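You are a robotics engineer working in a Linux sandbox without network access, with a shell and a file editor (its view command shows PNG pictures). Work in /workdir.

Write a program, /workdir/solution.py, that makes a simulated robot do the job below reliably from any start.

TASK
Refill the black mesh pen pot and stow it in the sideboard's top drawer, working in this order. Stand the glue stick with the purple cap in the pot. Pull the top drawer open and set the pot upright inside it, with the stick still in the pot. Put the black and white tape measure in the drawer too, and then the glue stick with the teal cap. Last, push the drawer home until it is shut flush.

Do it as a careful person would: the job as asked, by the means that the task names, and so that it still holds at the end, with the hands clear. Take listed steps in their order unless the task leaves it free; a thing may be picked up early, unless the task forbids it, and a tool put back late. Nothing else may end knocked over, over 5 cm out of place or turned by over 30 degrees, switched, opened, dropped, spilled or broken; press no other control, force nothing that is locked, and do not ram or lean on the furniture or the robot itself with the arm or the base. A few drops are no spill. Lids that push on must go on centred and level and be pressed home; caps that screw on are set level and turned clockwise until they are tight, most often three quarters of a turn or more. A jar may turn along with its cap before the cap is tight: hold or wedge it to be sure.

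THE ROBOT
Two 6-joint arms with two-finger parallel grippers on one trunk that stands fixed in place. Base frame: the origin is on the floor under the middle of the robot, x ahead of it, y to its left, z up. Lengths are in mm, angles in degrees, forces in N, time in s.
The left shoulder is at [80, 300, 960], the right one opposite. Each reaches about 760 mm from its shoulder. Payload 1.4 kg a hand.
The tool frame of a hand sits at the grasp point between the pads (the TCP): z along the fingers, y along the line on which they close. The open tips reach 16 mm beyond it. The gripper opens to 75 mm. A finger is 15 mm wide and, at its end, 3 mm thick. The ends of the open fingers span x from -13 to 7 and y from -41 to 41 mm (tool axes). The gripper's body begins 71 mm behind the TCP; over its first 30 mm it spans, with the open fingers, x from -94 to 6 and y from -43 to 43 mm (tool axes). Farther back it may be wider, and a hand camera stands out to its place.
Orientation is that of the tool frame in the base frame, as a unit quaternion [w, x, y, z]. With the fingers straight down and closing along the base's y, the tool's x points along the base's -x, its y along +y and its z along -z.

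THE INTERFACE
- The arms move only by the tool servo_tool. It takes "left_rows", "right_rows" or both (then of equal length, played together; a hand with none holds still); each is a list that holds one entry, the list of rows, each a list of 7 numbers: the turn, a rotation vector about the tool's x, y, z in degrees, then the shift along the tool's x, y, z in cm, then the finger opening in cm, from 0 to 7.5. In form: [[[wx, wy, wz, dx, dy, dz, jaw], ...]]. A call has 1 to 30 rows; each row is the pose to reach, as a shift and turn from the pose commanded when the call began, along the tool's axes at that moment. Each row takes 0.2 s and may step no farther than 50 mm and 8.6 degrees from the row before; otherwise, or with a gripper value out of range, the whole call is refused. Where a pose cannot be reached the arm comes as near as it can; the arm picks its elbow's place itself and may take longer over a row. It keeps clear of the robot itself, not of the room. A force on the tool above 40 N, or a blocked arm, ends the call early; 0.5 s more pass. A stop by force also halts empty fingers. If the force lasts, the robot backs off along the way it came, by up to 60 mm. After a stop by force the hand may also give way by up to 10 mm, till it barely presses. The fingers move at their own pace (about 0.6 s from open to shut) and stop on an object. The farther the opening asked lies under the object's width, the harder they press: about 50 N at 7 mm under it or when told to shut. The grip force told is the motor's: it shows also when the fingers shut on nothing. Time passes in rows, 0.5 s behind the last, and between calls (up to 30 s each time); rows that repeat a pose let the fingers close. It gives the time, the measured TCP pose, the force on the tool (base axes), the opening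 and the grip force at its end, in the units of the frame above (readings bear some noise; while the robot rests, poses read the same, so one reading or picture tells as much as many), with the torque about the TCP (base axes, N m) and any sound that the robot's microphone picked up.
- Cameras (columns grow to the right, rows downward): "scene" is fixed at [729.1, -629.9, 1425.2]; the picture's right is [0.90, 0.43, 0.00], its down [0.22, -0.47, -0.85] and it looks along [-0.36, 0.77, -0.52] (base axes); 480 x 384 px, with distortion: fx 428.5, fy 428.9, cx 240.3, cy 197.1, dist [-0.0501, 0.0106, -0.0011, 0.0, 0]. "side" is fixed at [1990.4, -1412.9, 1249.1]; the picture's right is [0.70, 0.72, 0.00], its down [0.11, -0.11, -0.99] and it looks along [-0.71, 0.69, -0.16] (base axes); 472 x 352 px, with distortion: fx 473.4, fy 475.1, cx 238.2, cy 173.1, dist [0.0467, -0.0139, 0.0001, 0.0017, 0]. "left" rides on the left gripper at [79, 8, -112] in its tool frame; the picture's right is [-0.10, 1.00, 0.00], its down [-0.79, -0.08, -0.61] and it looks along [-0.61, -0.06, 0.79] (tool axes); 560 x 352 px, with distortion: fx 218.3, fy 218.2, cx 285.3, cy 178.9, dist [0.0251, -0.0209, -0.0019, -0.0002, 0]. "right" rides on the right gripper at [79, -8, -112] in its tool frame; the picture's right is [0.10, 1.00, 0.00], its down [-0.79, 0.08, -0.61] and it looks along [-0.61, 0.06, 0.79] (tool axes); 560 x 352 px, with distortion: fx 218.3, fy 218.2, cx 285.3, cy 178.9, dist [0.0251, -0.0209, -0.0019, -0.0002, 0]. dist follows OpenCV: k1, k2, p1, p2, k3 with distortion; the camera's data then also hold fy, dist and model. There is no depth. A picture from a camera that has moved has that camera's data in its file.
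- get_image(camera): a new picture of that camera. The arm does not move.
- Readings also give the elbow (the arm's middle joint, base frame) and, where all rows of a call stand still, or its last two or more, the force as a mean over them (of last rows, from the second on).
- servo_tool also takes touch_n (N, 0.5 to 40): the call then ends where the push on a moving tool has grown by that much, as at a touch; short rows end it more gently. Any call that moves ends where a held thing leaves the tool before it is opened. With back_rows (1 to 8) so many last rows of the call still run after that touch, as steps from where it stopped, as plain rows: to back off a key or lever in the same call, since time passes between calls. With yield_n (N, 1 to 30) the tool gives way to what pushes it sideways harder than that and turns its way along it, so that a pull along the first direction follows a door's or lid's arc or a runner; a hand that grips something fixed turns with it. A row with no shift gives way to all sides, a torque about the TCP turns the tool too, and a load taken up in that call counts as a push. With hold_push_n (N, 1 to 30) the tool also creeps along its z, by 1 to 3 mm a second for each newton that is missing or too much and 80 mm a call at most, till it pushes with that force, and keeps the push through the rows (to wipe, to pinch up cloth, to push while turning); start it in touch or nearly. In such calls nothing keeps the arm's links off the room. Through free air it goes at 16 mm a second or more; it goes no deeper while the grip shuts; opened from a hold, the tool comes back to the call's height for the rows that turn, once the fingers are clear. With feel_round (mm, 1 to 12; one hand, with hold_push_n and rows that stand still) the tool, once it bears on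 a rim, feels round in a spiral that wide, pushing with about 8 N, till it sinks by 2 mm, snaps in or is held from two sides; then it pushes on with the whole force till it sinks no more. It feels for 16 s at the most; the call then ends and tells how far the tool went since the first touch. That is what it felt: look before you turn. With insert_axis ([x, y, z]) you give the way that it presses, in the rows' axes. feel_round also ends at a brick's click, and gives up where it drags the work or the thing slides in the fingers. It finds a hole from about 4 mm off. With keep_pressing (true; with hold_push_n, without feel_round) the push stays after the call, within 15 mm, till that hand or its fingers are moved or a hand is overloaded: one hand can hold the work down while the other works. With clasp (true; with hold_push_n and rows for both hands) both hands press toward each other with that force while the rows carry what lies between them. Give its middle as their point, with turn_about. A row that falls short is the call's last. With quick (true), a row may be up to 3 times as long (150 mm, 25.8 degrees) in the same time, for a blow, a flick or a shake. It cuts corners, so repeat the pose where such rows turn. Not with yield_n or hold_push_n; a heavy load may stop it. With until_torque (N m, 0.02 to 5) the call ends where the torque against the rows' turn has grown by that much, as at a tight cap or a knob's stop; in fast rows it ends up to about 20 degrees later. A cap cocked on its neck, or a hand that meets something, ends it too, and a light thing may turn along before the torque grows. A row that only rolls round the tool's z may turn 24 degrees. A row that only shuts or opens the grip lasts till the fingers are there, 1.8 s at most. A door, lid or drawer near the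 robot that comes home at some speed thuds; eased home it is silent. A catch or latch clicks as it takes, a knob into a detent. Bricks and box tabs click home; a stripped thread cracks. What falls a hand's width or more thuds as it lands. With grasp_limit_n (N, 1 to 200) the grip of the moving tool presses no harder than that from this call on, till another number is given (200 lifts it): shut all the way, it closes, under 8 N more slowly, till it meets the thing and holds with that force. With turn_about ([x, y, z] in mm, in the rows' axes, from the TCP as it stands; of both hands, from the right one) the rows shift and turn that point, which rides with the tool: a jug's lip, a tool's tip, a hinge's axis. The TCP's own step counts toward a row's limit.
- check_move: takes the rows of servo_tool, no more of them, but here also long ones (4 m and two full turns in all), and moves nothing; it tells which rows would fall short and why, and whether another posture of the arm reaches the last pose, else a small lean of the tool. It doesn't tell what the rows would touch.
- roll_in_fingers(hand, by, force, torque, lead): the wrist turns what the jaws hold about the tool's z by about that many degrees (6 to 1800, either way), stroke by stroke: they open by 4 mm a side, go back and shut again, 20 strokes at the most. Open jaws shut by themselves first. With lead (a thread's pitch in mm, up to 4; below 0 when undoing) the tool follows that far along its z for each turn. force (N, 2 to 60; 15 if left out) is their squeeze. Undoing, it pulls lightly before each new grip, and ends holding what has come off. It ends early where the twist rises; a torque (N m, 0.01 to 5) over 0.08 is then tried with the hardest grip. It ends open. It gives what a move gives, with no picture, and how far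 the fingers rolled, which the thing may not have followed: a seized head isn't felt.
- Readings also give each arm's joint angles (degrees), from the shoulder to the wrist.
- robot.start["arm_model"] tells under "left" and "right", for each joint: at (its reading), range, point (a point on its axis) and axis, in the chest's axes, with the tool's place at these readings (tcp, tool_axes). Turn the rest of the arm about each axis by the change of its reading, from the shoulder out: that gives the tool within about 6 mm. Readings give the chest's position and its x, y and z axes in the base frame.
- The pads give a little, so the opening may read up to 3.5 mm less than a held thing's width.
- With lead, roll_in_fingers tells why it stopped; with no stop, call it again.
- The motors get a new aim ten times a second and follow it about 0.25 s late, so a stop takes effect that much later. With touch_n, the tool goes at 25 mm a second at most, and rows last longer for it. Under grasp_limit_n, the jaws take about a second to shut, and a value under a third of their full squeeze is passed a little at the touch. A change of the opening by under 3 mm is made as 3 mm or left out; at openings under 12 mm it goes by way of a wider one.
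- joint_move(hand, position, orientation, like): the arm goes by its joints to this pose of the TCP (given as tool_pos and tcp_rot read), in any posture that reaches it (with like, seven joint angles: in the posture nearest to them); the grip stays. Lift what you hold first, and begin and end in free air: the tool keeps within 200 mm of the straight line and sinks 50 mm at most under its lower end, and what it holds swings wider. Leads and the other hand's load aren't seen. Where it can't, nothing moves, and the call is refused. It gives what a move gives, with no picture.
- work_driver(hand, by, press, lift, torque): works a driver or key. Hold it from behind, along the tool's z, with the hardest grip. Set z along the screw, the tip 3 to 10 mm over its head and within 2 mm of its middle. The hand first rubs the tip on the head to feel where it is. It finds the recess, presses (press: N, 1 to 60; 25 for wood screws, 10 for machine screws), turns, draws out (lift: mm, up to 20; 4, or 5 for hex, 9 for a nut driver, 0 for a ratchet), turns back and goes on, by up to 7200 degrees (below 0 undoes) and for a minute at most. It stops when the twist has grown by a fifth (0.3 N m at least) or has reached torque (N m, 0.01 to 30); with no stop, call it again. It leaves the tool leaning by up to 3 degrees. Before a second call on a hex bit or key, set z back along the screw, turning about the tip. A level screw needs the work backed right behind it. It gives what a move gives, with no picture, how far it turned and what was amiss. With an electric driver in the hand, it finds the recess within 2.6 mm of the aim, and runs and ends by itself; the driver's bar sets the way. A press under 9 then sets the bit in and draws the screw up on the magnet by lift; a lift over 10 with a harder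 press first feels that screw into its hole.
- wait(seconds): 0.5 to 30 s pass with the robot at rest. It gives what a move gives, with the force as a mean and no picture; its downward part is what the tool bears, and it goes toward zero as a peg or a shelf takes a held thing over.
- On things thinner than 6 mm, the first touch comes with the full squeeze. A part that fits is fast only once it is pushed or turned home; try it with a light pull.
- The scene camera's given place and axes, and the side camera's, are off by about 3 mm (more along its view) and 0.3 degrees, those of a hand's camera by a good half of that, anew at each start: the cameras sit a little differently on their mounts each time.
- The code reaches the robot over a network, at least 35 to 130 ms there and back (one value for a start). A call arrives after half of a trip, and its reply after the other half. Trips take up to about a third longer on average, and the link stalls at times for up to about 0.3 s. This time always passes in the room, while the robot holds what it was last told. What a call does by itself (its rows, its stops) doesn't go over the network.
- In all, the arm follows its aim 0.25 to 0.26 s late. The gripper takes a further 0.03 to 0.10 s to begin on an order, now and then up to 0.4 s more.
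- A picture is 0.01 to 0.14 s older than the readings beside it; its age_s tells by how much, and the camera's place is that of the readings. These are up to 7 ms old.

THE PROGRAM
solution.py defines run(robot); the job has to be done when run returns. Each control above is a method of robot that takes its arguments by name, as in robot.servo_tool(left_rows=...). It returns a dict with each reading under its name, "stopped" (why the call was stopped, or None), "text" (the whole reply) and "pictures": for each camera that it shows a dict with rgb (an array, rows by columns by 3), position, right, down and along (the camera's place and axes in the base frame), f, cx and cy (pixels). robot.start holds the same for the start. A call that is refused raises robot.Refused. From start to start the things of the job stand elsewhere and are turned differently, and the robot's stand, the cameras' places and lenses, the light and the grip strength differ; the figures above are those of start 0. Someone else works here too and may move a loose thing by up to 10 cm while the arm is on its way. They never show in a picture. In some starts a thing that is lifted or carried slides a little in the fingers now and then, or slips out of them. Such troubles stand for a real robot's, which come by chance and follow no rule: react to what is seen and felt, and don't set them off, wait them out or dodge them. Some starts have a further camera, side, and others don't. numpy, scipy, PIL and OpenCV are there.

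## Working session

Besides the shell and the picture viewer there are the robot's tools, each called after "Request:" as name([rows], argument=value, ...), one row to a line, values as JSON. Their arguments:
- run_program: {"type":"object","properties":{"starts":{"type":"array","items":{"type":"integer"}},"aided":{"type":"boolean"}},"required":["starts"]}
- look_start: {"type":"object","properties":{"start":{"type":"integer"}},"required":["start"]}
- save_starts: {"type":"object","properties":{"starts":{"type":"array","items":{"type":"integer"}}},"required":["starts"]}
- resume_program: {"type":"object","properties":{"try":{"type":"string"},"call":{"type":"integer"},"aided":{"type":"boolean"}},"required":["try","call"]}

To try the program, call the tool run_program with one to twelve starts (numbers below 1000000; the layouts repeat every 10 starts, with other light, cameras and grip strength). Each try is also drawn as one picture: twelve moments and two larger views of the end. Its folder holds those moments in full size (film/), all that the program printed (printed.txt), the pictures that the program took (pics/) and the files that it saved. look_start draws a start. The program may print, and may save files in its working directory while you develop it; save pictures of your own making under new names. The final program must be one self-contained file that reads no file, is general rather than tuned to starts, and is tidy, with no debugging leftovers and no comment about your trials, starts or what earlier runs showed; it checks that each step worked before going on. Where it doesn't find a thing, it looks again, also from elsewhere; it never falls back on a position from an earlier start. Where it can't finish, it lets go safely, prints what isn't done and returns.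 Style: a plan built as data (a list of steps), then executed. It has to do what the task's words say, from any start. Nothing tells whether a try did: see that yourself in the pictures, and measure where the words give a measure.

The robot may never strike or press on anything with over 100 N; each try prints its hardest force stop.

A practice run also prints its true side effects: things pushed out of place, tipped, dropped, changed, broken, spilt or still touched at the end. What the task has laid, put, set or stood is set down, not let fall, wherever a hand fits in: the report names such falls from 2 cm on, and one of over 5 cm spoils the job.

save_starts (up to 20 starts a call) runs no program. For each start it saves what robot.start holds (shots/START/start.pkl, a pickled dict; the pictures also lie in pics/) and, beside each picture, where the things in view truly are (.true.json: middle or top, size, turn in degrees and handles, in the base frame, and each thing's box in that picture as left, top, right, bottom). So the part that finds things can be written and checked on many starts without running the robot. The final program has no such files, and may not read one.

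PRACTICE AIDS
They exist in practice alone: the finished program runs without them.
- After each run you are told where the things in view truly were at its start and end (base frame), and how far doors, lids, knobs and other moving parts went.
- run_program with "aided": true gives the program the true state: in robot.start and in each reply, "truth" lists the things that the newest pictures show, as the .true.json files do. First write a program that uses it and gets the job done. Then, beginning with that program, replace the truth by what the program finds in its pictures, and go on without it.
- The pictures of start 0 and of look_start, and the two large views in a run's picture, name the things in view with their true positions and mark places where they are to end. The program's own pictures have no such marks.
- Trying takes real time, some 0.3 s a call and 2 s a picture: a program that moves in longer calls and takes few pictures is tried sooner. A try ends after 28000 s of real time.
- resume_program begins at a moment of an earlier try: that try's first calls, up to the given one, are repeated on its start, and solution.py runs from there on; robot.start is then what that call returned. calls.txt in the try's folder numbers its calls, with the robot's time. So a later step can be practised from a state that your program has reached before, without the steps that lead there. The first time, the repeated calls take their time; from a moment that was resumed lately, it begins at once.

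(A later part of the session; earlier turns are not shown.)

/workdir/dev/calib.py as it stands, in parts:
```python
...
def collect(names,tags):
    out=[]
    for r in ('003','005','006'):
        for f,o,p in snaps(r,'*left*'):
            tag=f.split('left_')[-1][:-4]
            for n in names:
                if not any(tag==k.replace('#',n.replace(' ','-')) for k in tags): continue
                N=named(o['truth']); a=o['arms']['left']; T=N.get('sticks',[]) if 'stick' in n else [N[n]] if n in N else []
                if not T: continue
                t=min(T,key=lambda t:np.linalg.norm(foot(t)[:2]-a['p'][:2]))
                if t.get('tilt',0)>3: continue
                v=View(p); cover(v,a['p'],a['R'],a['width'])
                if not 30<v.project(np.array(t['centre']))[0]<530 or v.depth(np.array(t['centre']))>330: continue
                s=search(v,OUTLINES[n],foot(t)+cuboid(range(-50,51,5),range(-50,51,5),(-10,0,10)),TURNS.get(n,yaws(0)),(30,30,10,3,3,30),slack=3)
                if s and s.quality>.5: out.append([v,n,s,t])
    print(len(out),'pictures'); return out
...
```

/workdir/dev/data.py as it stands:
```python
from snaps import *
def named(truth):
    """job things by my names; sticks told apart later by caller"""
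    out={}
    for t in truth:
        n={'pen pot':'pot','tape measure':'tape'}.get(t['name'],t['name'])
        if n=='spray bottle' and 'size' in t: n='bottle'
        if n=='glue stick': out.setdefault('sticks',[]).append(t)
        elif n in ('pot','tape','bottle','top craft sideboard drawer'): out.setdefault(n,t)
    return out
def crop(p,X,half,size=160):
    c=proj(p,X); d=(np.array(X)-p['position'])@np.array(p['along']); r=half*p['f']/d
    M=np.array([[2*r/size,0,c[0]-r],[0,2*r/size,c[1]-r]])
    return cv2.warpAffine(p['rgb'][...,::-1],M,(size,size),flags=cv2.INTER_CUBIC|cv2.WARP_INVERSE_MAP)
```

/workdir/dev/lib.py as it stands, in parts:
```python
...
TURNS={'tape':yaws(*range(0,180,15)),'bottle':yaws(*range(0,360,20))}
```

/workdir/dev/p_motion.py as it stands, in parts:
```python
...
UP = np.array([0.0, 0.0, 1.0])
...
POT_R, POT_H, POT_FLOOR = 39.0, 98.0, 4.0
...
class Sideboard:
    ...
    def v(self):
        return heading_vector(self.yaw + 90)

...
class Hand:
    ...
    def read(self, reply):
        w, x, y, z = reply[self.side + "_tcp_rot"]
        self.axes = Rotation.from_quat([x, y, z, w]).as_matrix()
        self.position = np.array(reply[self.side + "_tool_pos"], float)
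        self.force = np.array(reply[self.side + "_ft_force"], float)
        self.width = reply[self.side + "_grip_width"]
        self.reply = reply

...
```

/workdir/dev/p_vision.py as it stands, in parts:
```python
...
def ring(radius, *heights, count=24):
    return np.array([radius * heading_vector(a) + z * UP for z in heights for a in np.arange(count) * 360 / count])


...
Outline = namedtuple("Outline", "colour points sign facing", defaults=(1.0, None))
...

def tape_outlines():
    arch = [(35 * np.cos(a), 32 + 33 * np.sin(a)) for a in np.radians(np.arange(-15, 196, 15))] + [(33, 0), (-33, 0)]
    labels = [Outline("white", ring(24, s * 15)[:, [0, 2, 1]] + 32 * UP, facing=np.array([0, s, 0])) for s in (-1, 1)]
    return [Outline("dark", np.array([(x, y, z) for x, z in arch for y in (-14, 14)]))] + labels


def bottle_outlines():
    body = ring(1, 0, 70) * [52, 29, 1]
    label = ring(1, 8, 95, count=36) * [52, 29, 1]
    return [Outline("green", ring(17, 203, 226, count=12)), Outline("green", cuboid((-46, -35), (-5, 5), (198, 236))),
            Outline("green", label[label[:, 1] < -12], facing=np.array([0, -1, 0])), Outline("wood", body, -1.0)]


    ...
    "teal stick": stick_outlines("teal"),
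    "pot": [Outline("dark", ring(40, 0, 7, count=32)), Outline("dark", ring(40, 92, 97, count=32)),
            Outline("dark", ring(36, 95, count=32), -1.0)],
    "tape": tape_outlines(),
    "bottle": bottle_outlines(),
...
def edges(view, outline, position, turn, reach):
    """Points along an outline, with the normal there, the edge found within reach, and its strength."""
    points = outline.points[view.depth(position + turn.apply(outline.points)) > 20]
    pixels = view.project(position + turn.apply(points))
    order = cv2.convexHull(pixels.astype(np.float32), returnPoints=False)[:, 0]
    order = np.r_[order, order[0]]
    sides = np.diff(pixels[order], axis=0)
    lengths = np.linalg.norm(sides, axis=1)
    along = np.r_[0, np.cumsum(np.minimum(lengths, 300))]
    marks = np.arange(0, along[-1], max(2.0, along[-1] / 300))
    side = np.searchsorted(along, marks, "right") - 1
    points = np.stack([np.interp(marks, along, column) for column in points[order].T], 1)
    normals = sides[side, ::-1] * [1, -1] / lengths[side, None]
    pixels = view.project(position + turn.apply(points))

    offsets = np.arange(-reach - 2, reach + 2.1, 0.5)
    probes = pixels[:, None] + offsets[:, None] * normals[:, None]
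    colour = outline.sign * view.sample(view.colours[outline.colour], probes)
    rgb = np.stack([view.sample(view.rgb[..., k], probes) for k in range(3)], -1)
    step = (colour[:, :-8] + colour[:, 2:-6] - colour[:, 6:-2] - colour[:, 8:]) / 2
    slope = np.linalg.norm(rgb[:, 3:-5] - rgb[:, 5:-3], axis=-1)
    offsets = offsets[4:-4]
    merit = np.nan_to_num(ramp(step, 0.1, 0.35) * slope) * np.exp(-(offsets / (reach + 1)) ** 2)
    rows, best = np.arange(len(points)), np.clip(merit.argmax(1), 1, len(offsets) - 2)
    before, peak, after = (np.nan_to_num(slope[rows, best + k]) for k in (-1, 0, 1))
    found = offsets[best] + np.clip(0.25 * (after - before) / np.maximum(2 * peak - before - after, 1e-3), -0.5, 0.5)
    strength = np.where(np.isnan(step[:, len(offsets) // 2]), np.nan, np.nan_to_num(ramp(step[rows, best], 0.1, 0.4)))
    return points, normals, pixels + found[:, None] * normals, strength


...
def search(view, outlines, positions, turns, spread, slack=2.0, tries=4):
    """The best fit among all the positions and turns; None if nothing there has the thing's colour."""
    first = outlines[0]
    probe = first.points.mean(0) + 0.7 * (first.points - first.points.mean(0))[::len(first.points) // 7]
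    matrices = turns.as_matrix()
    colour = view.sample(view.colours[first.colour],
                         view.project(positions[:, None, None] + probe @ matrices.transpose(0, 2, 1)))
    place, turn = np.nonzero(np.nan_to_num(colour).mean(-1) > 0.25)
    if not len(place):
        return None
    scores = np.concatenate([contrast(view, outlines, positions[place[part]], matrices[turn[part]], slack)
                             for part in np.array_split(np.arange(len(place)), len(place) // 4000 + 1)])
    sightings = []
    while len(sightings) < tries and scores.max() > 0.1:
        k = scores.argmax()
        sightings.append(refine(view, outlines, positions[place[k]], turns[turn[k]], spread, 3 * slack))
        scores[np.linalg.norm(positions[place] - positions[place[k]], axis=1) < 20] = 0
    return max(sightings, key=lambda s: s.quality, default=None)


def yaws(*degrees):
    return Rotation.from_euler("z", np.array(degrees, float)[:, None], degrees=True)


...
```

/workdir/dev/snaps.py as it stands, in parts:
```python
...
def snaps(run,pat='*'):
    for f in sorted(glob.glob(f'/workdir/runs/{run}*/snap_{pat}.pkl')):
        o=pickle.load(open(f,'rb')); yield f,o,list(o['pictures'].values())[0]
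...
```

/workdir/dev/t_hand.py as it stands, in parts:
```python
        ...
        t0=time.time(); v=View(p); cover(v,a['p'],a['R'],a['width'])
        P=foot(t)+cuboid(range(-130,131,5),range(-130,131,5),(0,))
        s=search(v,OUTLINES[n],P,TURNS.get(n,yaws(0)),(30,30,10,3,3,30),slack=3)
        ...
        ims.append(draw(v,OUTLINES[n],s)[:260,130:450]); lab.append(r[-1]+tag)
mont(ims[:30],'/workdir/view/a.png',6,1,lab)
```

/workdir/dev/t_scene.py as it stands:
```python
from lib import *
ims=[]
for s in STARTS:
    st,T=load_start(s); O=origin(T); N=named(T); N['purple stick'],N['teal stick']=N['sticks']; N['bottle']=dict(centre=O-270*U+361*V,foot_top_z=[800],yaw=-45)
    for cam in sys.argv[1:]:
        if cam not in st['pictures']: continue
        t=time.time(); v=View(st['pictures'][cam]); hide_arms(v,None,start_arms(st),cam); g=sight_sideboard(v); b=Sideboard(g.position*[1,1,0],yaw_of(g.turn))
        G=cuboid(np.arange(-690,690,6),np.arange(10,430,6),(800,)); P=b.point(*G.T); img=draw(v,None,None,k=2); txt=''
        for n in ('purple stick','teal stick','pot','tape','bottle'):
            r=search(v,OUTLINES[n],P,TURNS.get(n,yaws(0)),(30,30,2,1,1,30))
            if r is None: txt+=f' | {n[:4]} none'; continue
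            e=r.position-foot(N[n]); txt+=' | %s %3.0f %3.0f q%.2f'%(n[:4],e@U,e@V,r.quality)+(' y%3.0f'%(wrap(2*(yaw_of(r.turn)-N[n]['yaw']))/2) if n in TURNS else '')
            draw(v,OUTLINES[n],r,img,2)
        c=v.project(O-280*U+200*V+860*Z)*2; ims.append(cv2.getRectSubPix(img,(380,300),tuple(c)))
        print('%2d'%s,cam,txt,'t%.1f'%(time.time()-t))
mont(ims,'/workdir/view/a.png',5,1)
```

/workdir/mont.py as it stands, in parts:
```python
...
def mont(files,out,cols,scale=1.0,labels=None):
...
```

View /workdir/view/a.png

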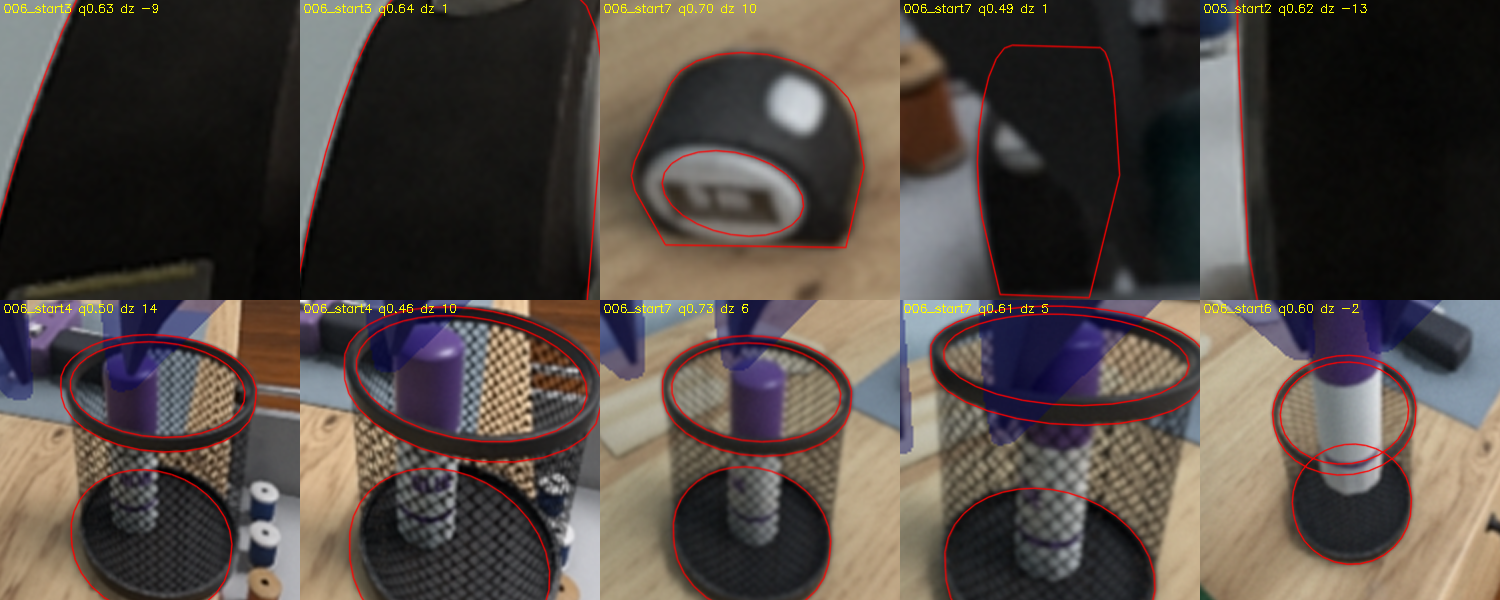

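```bash
cd /workdir/dev; python3 - <<'E'
s=open('p_vision.py').read()
a=s.index('def tape_outlines'); b=s.index('def bottle_outlines')
s=s[:a]+'''def pot_outlines():
    """The base, the rim, and the opening within the rim as it shows from the pot's +x side."""
    opening = ring(36.3, 94.5, count=32)
    opening[:, 2] += 3.2 * np.clip(opening[:, 0] / 12, -1, 1)
    return [Outline("dark", ring(40, 0, 7, count=32)), Outline("dark", ring(40, 91, POT_H - 0.5, count=32)),
            Outline("dark", opening, -1.0)]


def tape_outlines():
    arch = [(34 * np.cos(a), 32 + 33 * np.sin(a)) for a in np.radians(np.arange(-15, 196, 15))] + [(33, 0), (-33, 0)]
    faces = [ring(27, s * 15.5)[:, [0, 2, 1]] + 32 * UP for s in (-1, 1)]
    case = np.array([(x, y, z) for x, z in arch for y in (-14.3, 14.3)])
    return [Outline("dark", case)] + [Outline("white", face, facing=np.sign(face[0]) * [0, 1, 0]) for face in faces]


'''+s[b:]
a=s.index('    "pot": [Outline'); b=s.index('    "tape": tape_outlines')
s=s[:a]+'    "pot": pot_outlines(),\n'+s[b:]
s=s.replace('''    step = (colour[:, :-8]''','''    colour, rgb = ((np.roll(a, 1, 0) + a + np.roll(a, -1, 0)) / 3 for a in (colour, rgb))
    step = (colour[:, :-8]''')
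s=s.replace("tries=4","tries=8").replace("axis=1) < 20] = 0","axis=1) < 4 * slack] = 0")
open('p_vision.py','w').write(s)
E
cat >> lib.py <<'E'
def turns_for(n,v): return TURNS.get(n,yaws(np.degrees(np.arctan2(-v.axes[1,2],-v.axes[0,2]))))
E
sed -i "s/TURNS.get(n,yaws(0))/turns_for(n,v)/" t_hand.py t_scene.py calib.py
sed -i "s/cuboid(range(-130,131,5),range(-130,131,5),(0,))/cuboid(range(-130,131,5),range(-130,131,5),(-10,0,10))/" t_hand.py
sed -i "s/mont(ims\[:30\],'\/workdir\/view\/a.png',6,1,lab)/mont(ims[:30],'\/workdir\/view\/a.png',6,.8,lab)/" t_hand.py
python3 t_hand.py 005_start2,006_start3,006_start4,006_start6,006_start7 "purple stick,teal stick,tape" | grep -v shut | cut -c1-125 > /tmp/o1; python3 t_hand.py 005_start2,006_start3,006_start4,006_start6,006_start7 "pot" | cut -c1-125; sed 's/err //;s/tool.*\]//' /tmp/o1
```

```text
start2 pot-ahead          q0.57 err fwd -17.4 side   0.1 up  -4.9 tilt  3.7 -0.1 tool [-13.8   0.3 123.1]  t0.3
start2 pot-under          q0.69 err fwd -17.8 side   1.6 up  -1.6 tilt  4.4 -0.6 tool [ 55.9   2.2 106.4]  t0.3
start2 look-pot           q0.71 err fwd  -9.9 side   4.2 up  -6.2 tilt  4.8 -1.0 tool [ 4.4 43.9 65.7]  t0.3
start2 over-pot           q0.67 err fwd  -6.9 side   4.3 up  -3.9 tilt  4.7 -0.5 tool [19.1 43.9 35.4]  t0.3
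start2 at-pot             q0.64 err fwd  -3.0 side   3.9 up  -5.4 tilt  4.7 -0.1 tool [ 6.4 43.9  6.8]  t0.3
start2 shut-pot           q0.63 err fwd  -2.9 side   4.8 up  -6.0 tilt  4.9 -0.2 tool [ 4.5 37.3  7.6]  t0.3
start3 pot-ahead          q0.64 err fwd  -6.6 side   4.6 up  -0.1 tilt  0.1 -1.0 tool [ -0.2   3.8 131.5]  t0.3
start3 pot-under          q0.65 err fwd  -6.0 side   5.2 up   2.0 tilt -0.5 -0.8 tool [ 53.2   4.2 103. ]  t0.3
start3 look-pot           q0.70 err fwd   7.1 side   7.9 up  -7.4 tilt  0.5 -1.2 tool [  6.3  44.4 108.7]  t0.3
start3 over-pot           q0.51 err fwd  26.6 side   8.6 up -10.8 tilt -2.0 -0.2 tool [16.2 44.1 66. ]  t0.3
start3 at-pot             q0.42 err fwd   0.2 side   2.7 up  -3.0 tilt -0.7 -1.8 tool [ 7.9 41.1 19.2]  t0.3
start3 shut-pot           q0.48 err fwd 110.3 side -50.4 up  19.4 tilt -7.7 -5.6 tool [-62.9 -21.   86.1]  t0.3
start4 pot-ahead          q0.58 err fwd   0.3 side  -7.9 up  13.4 tilt -3.6  3.0 tool [ 17.6 -10.5 119.7]  t0.3
start4 pot-under          q0.18 err fwd  89.2 side -66.9 up -13.2 tilt -0.7 -1.0 tool [ 15.8 -68.2 156.2]  t0.2
start4 look-pot           q0.63 err fwd  -0.8 side  -1.4 up  10.4 tilt -3.5  2.4 tool [-10.2 -39.1  59.6]  t0.3
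start4 over-pot           q0.59 err fwd  -0.5 side  -5.0 up   8.8 tilt -3.5  1.7 tool [ 11.6 -43.6  23.1]  t0.3
start4 at-pot             q0.57 err fwd   6.8 side -10.3 up   4.6 tilt -4.1  1.4 tool [ -9.2 -49.4  -1.1]  t0.3
start4 shut-pot           q0.50 err fwd  -4.1 side   0.1 up  11.0 tilt -2.6  2.4 tool [ -1.4 -35.3 -13.2]  t0.3
start6 pot-ahead          q0.61 err fwd  -8.1 side  -4.1 up  -0.1 tilt -0.9  2.1 tool [-12.6  -3.5 128. ]  t0.2
start6 pot-under          q0.51 err fwd  -7.1 side  -4.2 up   0.5 tilt -0.5  2.0 tool [ 45.   -4.  107.8]  t0.3
start6 look-pot           q0.66 err fwd   3.5 side  -4.3 up -10.2 tilt -0.0  1.6 tool [11.9 34.6 93.7]  t0.2
start6 over-pot           q0.25 err fwd 111.9 side -97.7 up  14.7 tilt -6.1 -4.4 tool [-43.2 -58.6 102.6]  t0.2
start6 at-pot             q0.47 err fwd  98.9 side -90.2 up  14.4 tilt -8.4 -1.9 tool [-68.2 -51.1  72.1]  t0.3
start6 shut-pot           q0.35 err fwd  90.7 side -55.7 up  22.8 tilt -3.3  4.8 tool [-68.1 -19.2  61.6]  t0.3
start7 pot-ahead          q0.63 err fwd   0.8 side  -0.0 up   8.8 tilt -3.7 -0.0 tool [ 14.4  -0.5 129.7]  t0.3
006_start7 pot-under none
start7 look-pot           q0.80 err fwd   1.1 side   4.8 up   6.1 tilt -3.3  0.3 tool [ -2.8 -31.4  65. ]  t0.3
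start7 over-pot           q0.62 err fwd   0.9 side   3.8 up   4.9 tilt -2.9  0.3 tool [ 15.2 -34.7  27.3]  t0.3
start7 at-pot             q0.59 err fwd   0.9 side   3.4 up   4.4 tilt -2.3  0.1 tool [ -5.3 -35.2  -4.4]  t0.3
start7 shut-pot           q0.56 err fwd   7.5 side   1.1 up   6.4 tilt -3.1  5.6 tool [-10.2 -42.1  -0.2]  t0.3
start2 look-purple-stick  q0.84 fwd  -4.2 side  -4.6 up -13.5 tilt  7.0 -0.4   t0.2
start2 over-purple-stick  q0.83 fwd  -0.6 side  -4.2 up -10.1 tilt  7.1 -0.4   t0.2
start2 at-purple-stick    q0.75 fwd   1.1 side  -4.2 up  -8.3 tilt  6.9 -0.4   t0.2
start2 look-teal-stick    q0.81 fwd -12.4 side -16.1 up  -7.9 tilt  7.1 -0.6   t0.2
start2 over-teal-stick    q0.80 fwd -10.3 side -16.2 up  -5.2 tilt  7.0 -0.7   t0.2
start2 at-teal-stick      q0.65 fwd  -7.1 side -17.0 up  -1.4 tilt  6.1  1.3   t0.2
start2 look-teal-stick    q0.83 fwd -11.3 side -17.0 up  -8.9 tilt  7.0 -0.8   t0.2
start2 look-teal-stick    q0.81 fwd -12.4 side -16.1 up  -7.5 tilt  7.0 -0.6   t0.2
start2 over-teal-stick    q0.80 fwd  -9.8 side -16.2 up  -4.7 tilt  6.9 -0.7   t0.2
start2 at-teal-stick      q0.78 fwd  -6.7 side -15.9 up  -4.5 tilt  6.7  0.6   t0.2
start2 look-tape          q0.96 fwd -28.5 side   0.5 up  -7.7 tilt  0.4 -4.9  y -1 t0.3
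start2 over-tape          q0.98 fwd -22.3 side  -2.8 up  -6.9 tilt -0.0 -5.7  y  0 t0.3
start2 at-tape            q0.82 fwd -11.3 side  -8.0 up -12.1 tilt  5.1 -4.0  y  0 t0.3
start3 look-purple-stick  q0.85 fwd   2.5 side   0.1 up  -7.2 tilt  2.9 -1.8   t0.2
start3 over-purple-stick  q0.85 fwd   2.4 side   0.5 up  -5.7 tilt  2.7 -1.8   t0.2
start3 at-purple-stick    q0.77 fwd   2.6 side  -0.6 up  -4.1 tilt  2.7 -1.8   t0.2
start3 look-teal-stick    q0.85 fwd   4.7 side   1.6 up  -7.4 tilt  3.5 -2.7   t0.2
start3 over-teal-stick    q0.80 fwd   6.4 side   2.2 up  -7.2 tilt  3.6 -2.4   t0.2
start3 at-teal-stick      q0.87 fwd   4.9 side   0.1 up  -5.0 tilt  3.6 -2.5   t0.2
start3 look-tape          q0.80 fwd  -8.8 side  -0.2 up   1.5 tilt  2.6 -2.6  y  4 t0.3
start3 over-tape          q0.81 fwd  -5.4 side   1.2 up   1.3 tilt  5.5 -3.1  y  4 t0.3
start3 at-tape            q0.86 fwd  -5.0 side  -0.3 up   0.3 tilt  9.4 -0.4  y -2 t0.4
start4 look-purple-stick  q0.82 fwd   8.2 side  -5.5 up   5.0 tilt  0.7  3.4   t0.2
start4 over-purple-stick  q0.80 fwd   5.6 side  -2.8 up   5.5 tilt -0.6  3.4   t0.2
start4 at-purple-stick    q0.78 fwd   6.0 side  -0.8 up   6.0 tilt  0.3  3.3   t0.2
start4 look-teal-stick    q0.77 fwd   7.1 side   0.2 up   2.0 tilt -0.9  1.1   t0.2
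start4 over-teal-stick    q0.75 fwd   4.9 side  -0.4 up   1.8 tilt -0.8  1.0   t0.2
start4 at-teal-stick      q0.77 fwd   3.2 side   0.5 up   3.4 tilt -0.9  1.1   t0.2
start4 look-tape          q0.92 fwd  -7.9 side   4.1 up  13.1 tilt  2.7 -2.0  y  4 t0.3
start4 over-tape          q0.88 fwd  -7.4 side   3.3 up  11.2 tilt  3.6 -2.3  y  5 t0.3
start4 at-tape            q0.61 fwd  -0.2 side   3.5 up   4.3 tilt  5.3 -3.6  y 12 t0.3
start6 look-purple-stick  q0.83 fwd   6.8 side  -3.5 up  -7.6 tilt  1.6  1.8   t0.2
start6 over-purple-stick  q0.83 fwd   5.7 side  -4.7 up  -6.4 tilt  1.5  1.8   t0.2
start6 at-purple-stick    q0.75 fwd   3.8 side  -2.3 up  -3.7 tilt  1.3  1.8   t0.2
start6 look-teal-stick    q0.81 fwd   5.1 side  -3.2 up  -7.7 tilt  2.3  1.2   t0.2
start6 over-teal-stick    q0.83 fwd   4.1 side  -2.6 up  -5.3 tilt  1.8  1.0   t0.2
start6 at-teal-stick      q0.82 fwd   4.4 side  -2.1 up  -3.8 tilt  2.1  1.0   t0.2
start6 look-tape          q0.90 fwd  -7.2 side  -3.5 up   8.4 tilt -2.6  1.5  y  1 t0.3
start6 over-tape          q0.86 fwd  -2.6 side  -3.5 up   6.0 tilt  2.7 -0.6  y  2 t0.3
start6 at-tape            q0.73 fwd  -3.3 side  -1.9 up   4.0 tilt  2.4 -0.7  y  4 t0.3
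start7 look-purple-stick  q0.85 fwd  14.1 side   1.3 up   1.2 tilt  1.0 -0.4   t0.2
start7 over-purple-stick  q0.79 fwd   9.8 side   1.1 up   1.5 tilt -0.1 -0.4   t0.2
start7 at-purple-stick    q0.78 fwd  11.6 side   1.6 up   1.5 tilt  1.3 -0.4   t0.2
start7 look-teal-stick    q0.82 fwd  11.5 side   5.6 up  -2.8 tilt  0.0 -0.6   t0.2
start7 over-teal-stick    q0.79 fwd   9.4 side   5.6 up  -2.3 tilt -0.4 -0.5   t0.2
start7 at-teal-stick      q0.84 fwd   8.2 side   5.4 up   0.0 tilt -0.2 -0.7   t0.2
start7 look-tape          q0.95 fwd   2.4 side  -0.6 up  11.7 tilt -2.0  1.9  y  0 t0.3
start7 over-tape          q0.93 fwd   4.1 side  -0.1 up  10.9 tilt -1.4  1.8  y  0 t0.3
start7 at-tape            q0.89 fwd   2.2 side   0.4 up   7.8 tilt -3.4  2.1  y -0 t0.3
```

View /workdir/view/a.png

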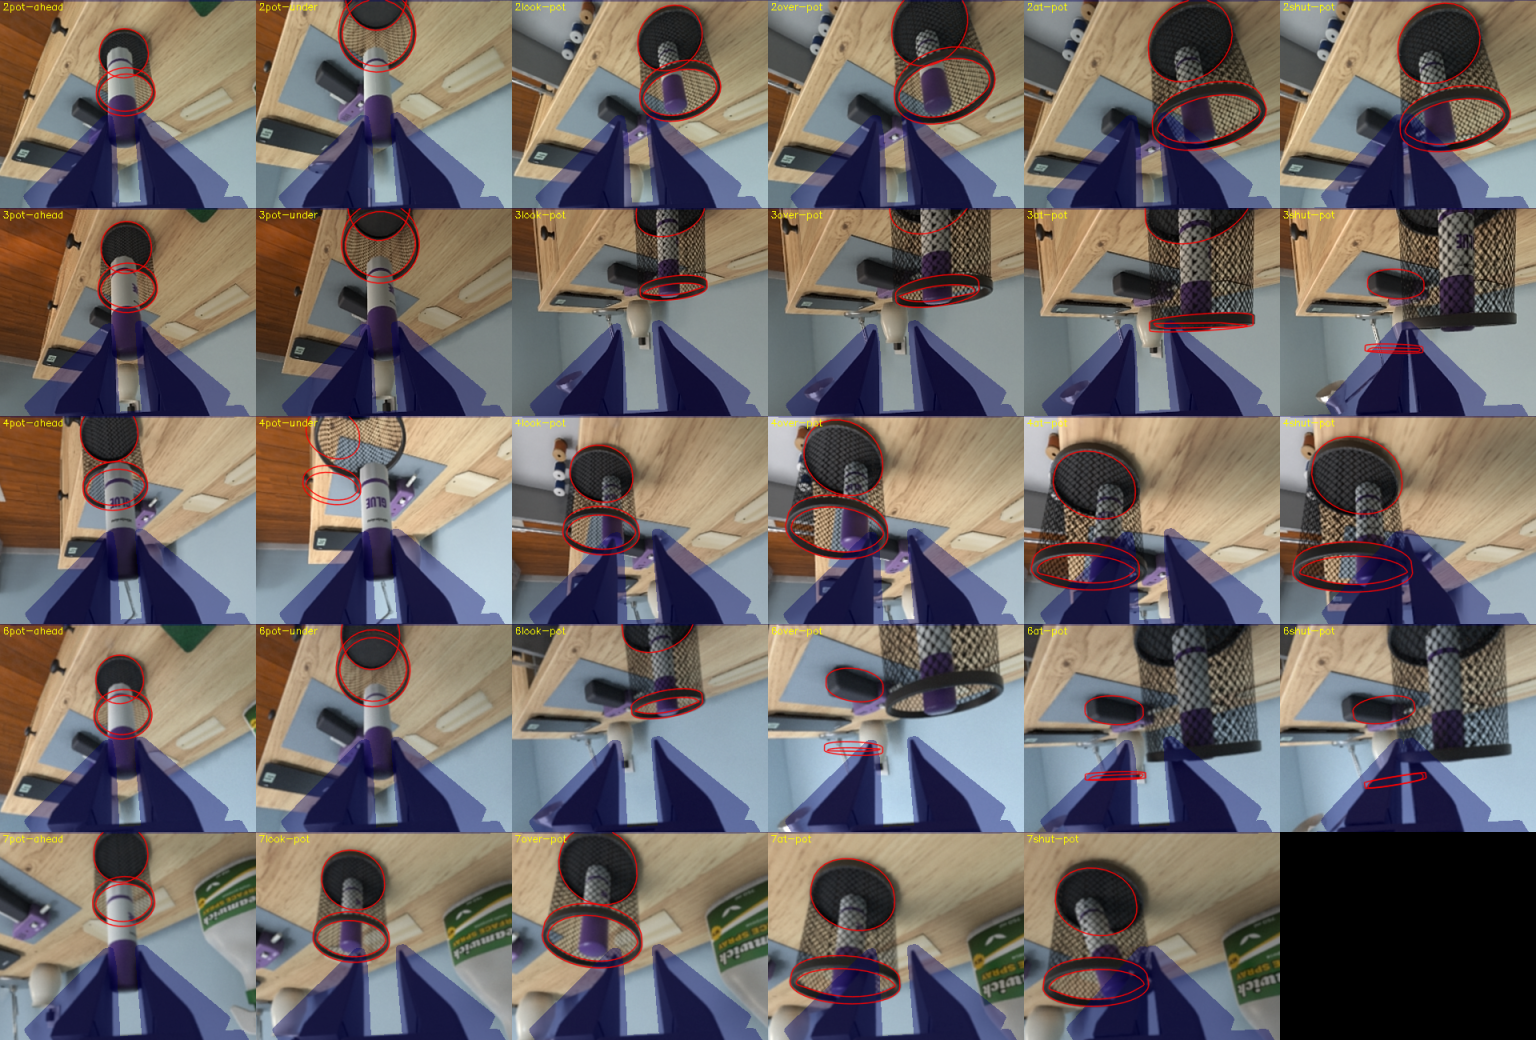

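```bash
cd /workdir/dev; python3 - <<'E'
from lib import *
ims=[];lab=[]
for r in ('006_start4','006_start6','006_start7'):
    for pat in ('*left_drawer','*drawer-pot','*placed-teal*','*scene_open'):
        for f,o,p in snaps(r,pat): ims.append(p['rgb'][:352,:,::-1].copy()); lab.append(f[-40:])
mont(ims,'/workdir/view/a.png',4,0.8,lab)
E
```

```text
(no output)
```

View /workdir/view/a.png

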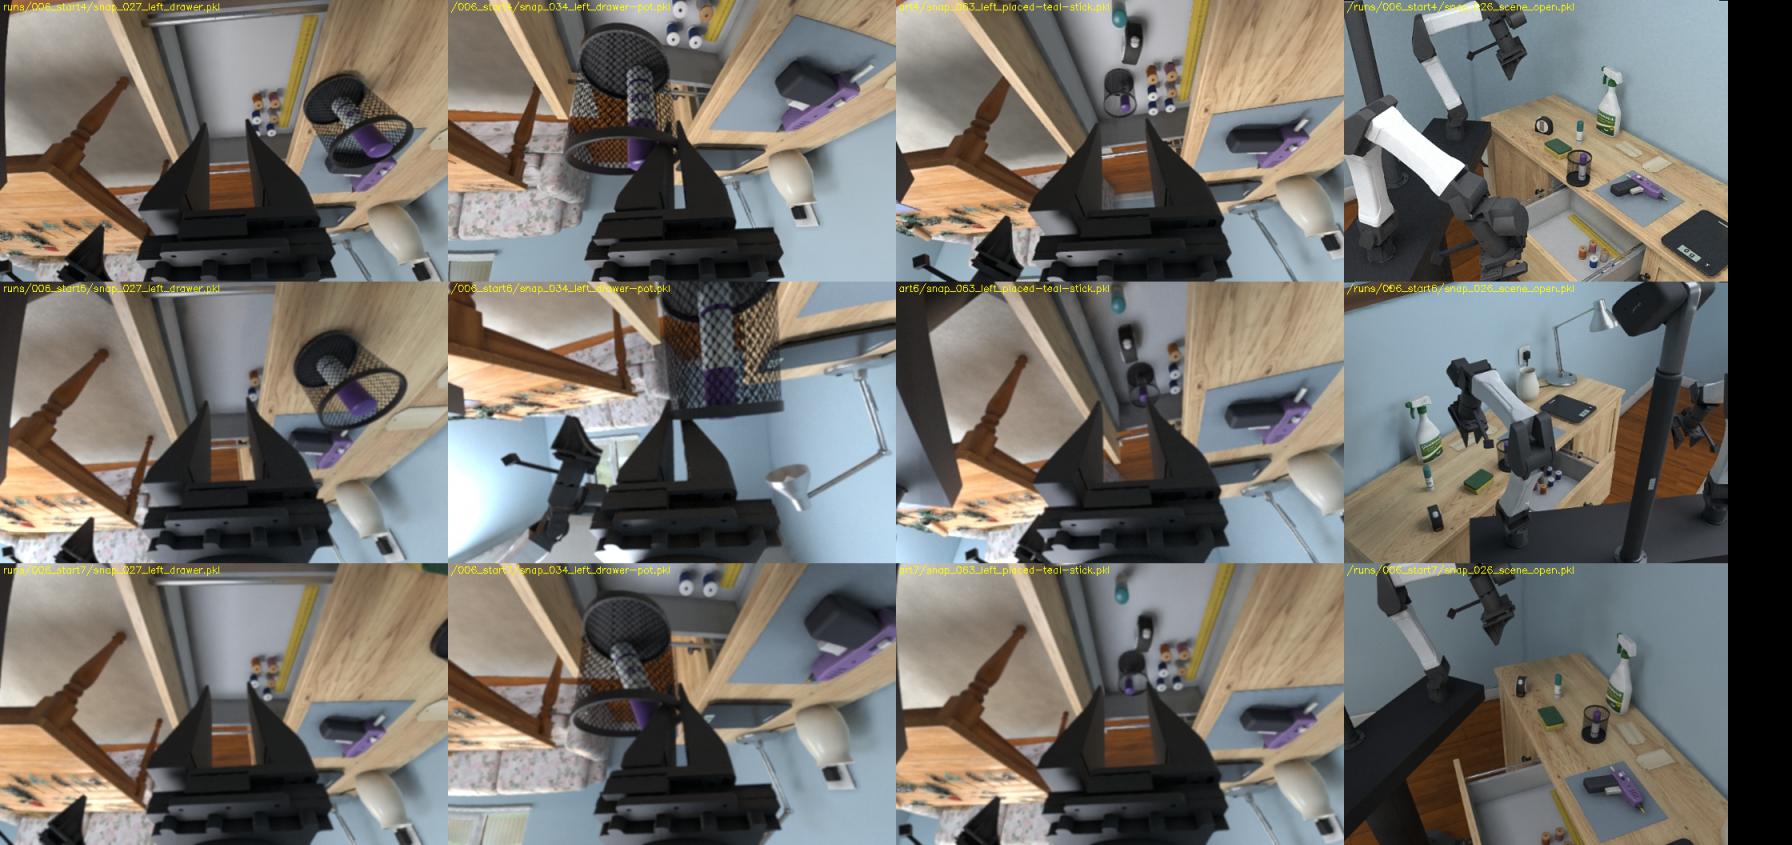

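```bash
cd /workdir; for s in 4 7; do python3 - $s <<'E'
import re,sys
L=open(f'runs/006_start{sys.argv[1]}/printed.txt').read().split('\n')
for i,l in enumerate(L):
    if ' left low ' in l:
        out=[]
        for m in L[i-1:i+16]:
            if m.startswith('  l '):
                a=re.match(r'.*aim (\S+) (\S+) (\S+) .*err (\S+) (\S+) (\S+) \| F \S+ \S+ (\S+)',m).groups(); out.append('%s e(%s,%s,%s) F%s'%(a[2],a[3],a[4],a[5],a[6]))
            if 'TRUE' in m: out.append('T'+re.search(r'tilt (\S+) (\[.*?\])',m).group(0)[4:])
        print(l.split('low')[1],' | '.join(out))
E
done
```

```text
 purple stick 903.0 e(-1.3,1.4,3.8) F2.4 | T 3 [823.0, 921.0] | 889.0 e(0.0,0.8,5.1) F1.6 | 884.0 e(-1.1,1.5,4.7) F1.6 | 879.0 e(1.6,0.9,8.6) F1.7 | 874.0 e(4.3,0.0,13.4) F4.8 | T 3 [804.0, 902.0] | 878.0 e(4.4,0.3,9.7) F1.4 | 878.0 e(4.5,0.5,9.6) F1.7 | T 1 [804.0, 901.0] | 938.0 e(-1.3,1.4,-9.0) F-2.7 | T 0 [804.0, 901.0]
 pot 686.1 e(-5.5,2.8,-3.6) F-1.6 | T 3 [590.0, 693.0] | 672.1 e(-8.7,4.9,-3.2) F1.2 | 667.1 e(-6.3,3.4,-0.2) F3.0 | 662.1 e(-3.9,0.9,4.1) F2.5 | 657.1 e(-0.6,-0.9,8.6) F2.1 | T 2 [575.0, 676.0] | 661.1 e(-0.6,-1.1,4.9) F1.7 | 661.1 e(-0.1,-1.6,5.2) F1.7 | T 0 [575.0, 673.0] | 721.1 e(-2.4,0.4,-8.1) F-2.7 | T 0 [575.0, 673.0] | 925.0 e(0.2,0.5,2.5) F-1.4
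 tape 643.3 e(-5.7,0.5,-5.6) F-2.6 | T 2 [590.0, 661.0] | 629.3 e(-6.9,2.0,-3.2) F-0.5 | 624.3 e(-7.2,1.7,-2.4) F1.0 | 619.3 e(-4.0,-0.2,2.3) F2.5 | 614.3 e(-1.0,-2.4,6.9) F-0.5 | T 2 [575.0, 644.0] | 618.3 e(-0.8,-2.3,3.1) F-0.2 | 618.3 e(-1.5,-1.6,3.0) F2.2 | T 1 [575.0, 643.0] | 678.3 e(-3.0,-0.3,-6.7) F-1.9 | T 1 [575.0, 643.0] | 880.9 e(-3.4,2.3,-8.2) F-2.2
 teal stick 679.3 e(-2.1,1.8,2.6) F3.3 | T 2 [596.0, 694.0] | 665.3 e(-2.5,2.0,3.5) F1.5 | 660.3 e(-2.5,2.2,3.3) F2.7 | 655.3 e(-0.9,1.5,5.9) F3.5 | 650.3 e(0.8,0.4,10.5) F5.6 | T 2 [575.0, 673.0] | 654.3 e(0.8,0.2,6.8) F5.0 | 654.3 e(1.5,-0.7,6.9) F2.7 | T 0 [575.0, 672.0] | 714.3 e(-0.3,0.8,-3.9) F-2.7 | T 0 [575.0, 672.0] | 922.3 e(-1.8,2.5,-6.2) F-1.6
 purple stick 921.6 e(-2.4,0.5,-7.1) F-1.6 | T 2 [830.0, 927.0] | 907.6 e(-0.6,0.4,1.7) F0.8 | 902.6 e(-1.9,0.1,0.1) F1.0 | 897.6 e(-2.3,0.2,0.4) F1.0 | 892.6 e(-0.6,0.4,4.4) F0.8 | T 1 [813.0, 910.0] | 896.6 e(-0.7,0.3,0.5) F0.7 | 896.6 e(-0.7,0.3,0.5) F-0.2 | T 0 [804.0, 901.0] | 956.6 e(-0.9,0.3,-1.2) F-2.7 | T 0 [804.0, 901.0]
 pot 686.5 e(-5.5,3.8,-1.4) F1.2 | T 3 [595.0, 699.0] | 672.5 e(-6.5,4.5,-2.5) F0.9 | 667.5 e(-6.9,4.2,-2.2) F1.6 | 662.5 e(-4.7,3.6,2.6) F1.4 | 657.5 e(-3.4,2.6,6.8) F4.3 | T 3 [574.0, 679.0] | 661.5 e(-3.3,2.4,3.1) F2.3 | 661.5 e(-2.2,1.6,4.0) F2.7 | T 0 [575.0, 673.0] | 721.5 e(-0.9,1.1,-7.2) F-3.3 | T 0 [575.0, 673.0] | 925.0 e(-0.3,0.7,-6.5) F-1.9
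 tape 642.9 e(-2.9,2.7,-3.9) F-1.4 | T 2 [595.0, 664.0] | 628.9 e(-7.5,5.0,-2.4) F0.9 | 623.9 e(-7.9,4.8,-2.6) F0.9 | 618.9 e(-5.3,3.5,-0.2) F1.3 | 613.9 e(-1.6,1.9,4.0) F2.9 | T 1 [575.0, 644.0] | 617.9 e(-1.8,1.4,0.5) F0.9 | 617.9 e(-1.3,2.2,0.6) F0.3 | T 1 [575.0, 643.0] | 677.9 e(-1.6,1.4,-5.5) F-2.4 | T 1 [575.0, 643.0] | 880.3 e(-3.1,4.3,-9.3) F-2.5
 teal stick 677.1 e(-2.2,0.5,2.7) F2.3 | T 1 [600.0, 697.0] | 663.1 e(-1.3,0.6,3.7) F1.7 | 658.1 e(-1.3,0.5,3.2) F1.2 | 653.1 e(-1.1,0.5,3.4) F1.5 | 648.1 e(-0.8,0.3,7.1) F6.2 | T 1 [575.0, 673.0] | 652.1 e(-0.7,0.1,3.4) F2.3 | 652.1 e(-0.8,-0.1,3.6) F0.1 | T 0 [575.0, 672.0] | 712.1 e(-1.1,0.5,-1.3) F-3.5 | T 0 [575.0, 672.0] | 919.9 e(-1.5,3.8,-6.7) F-2.1
```

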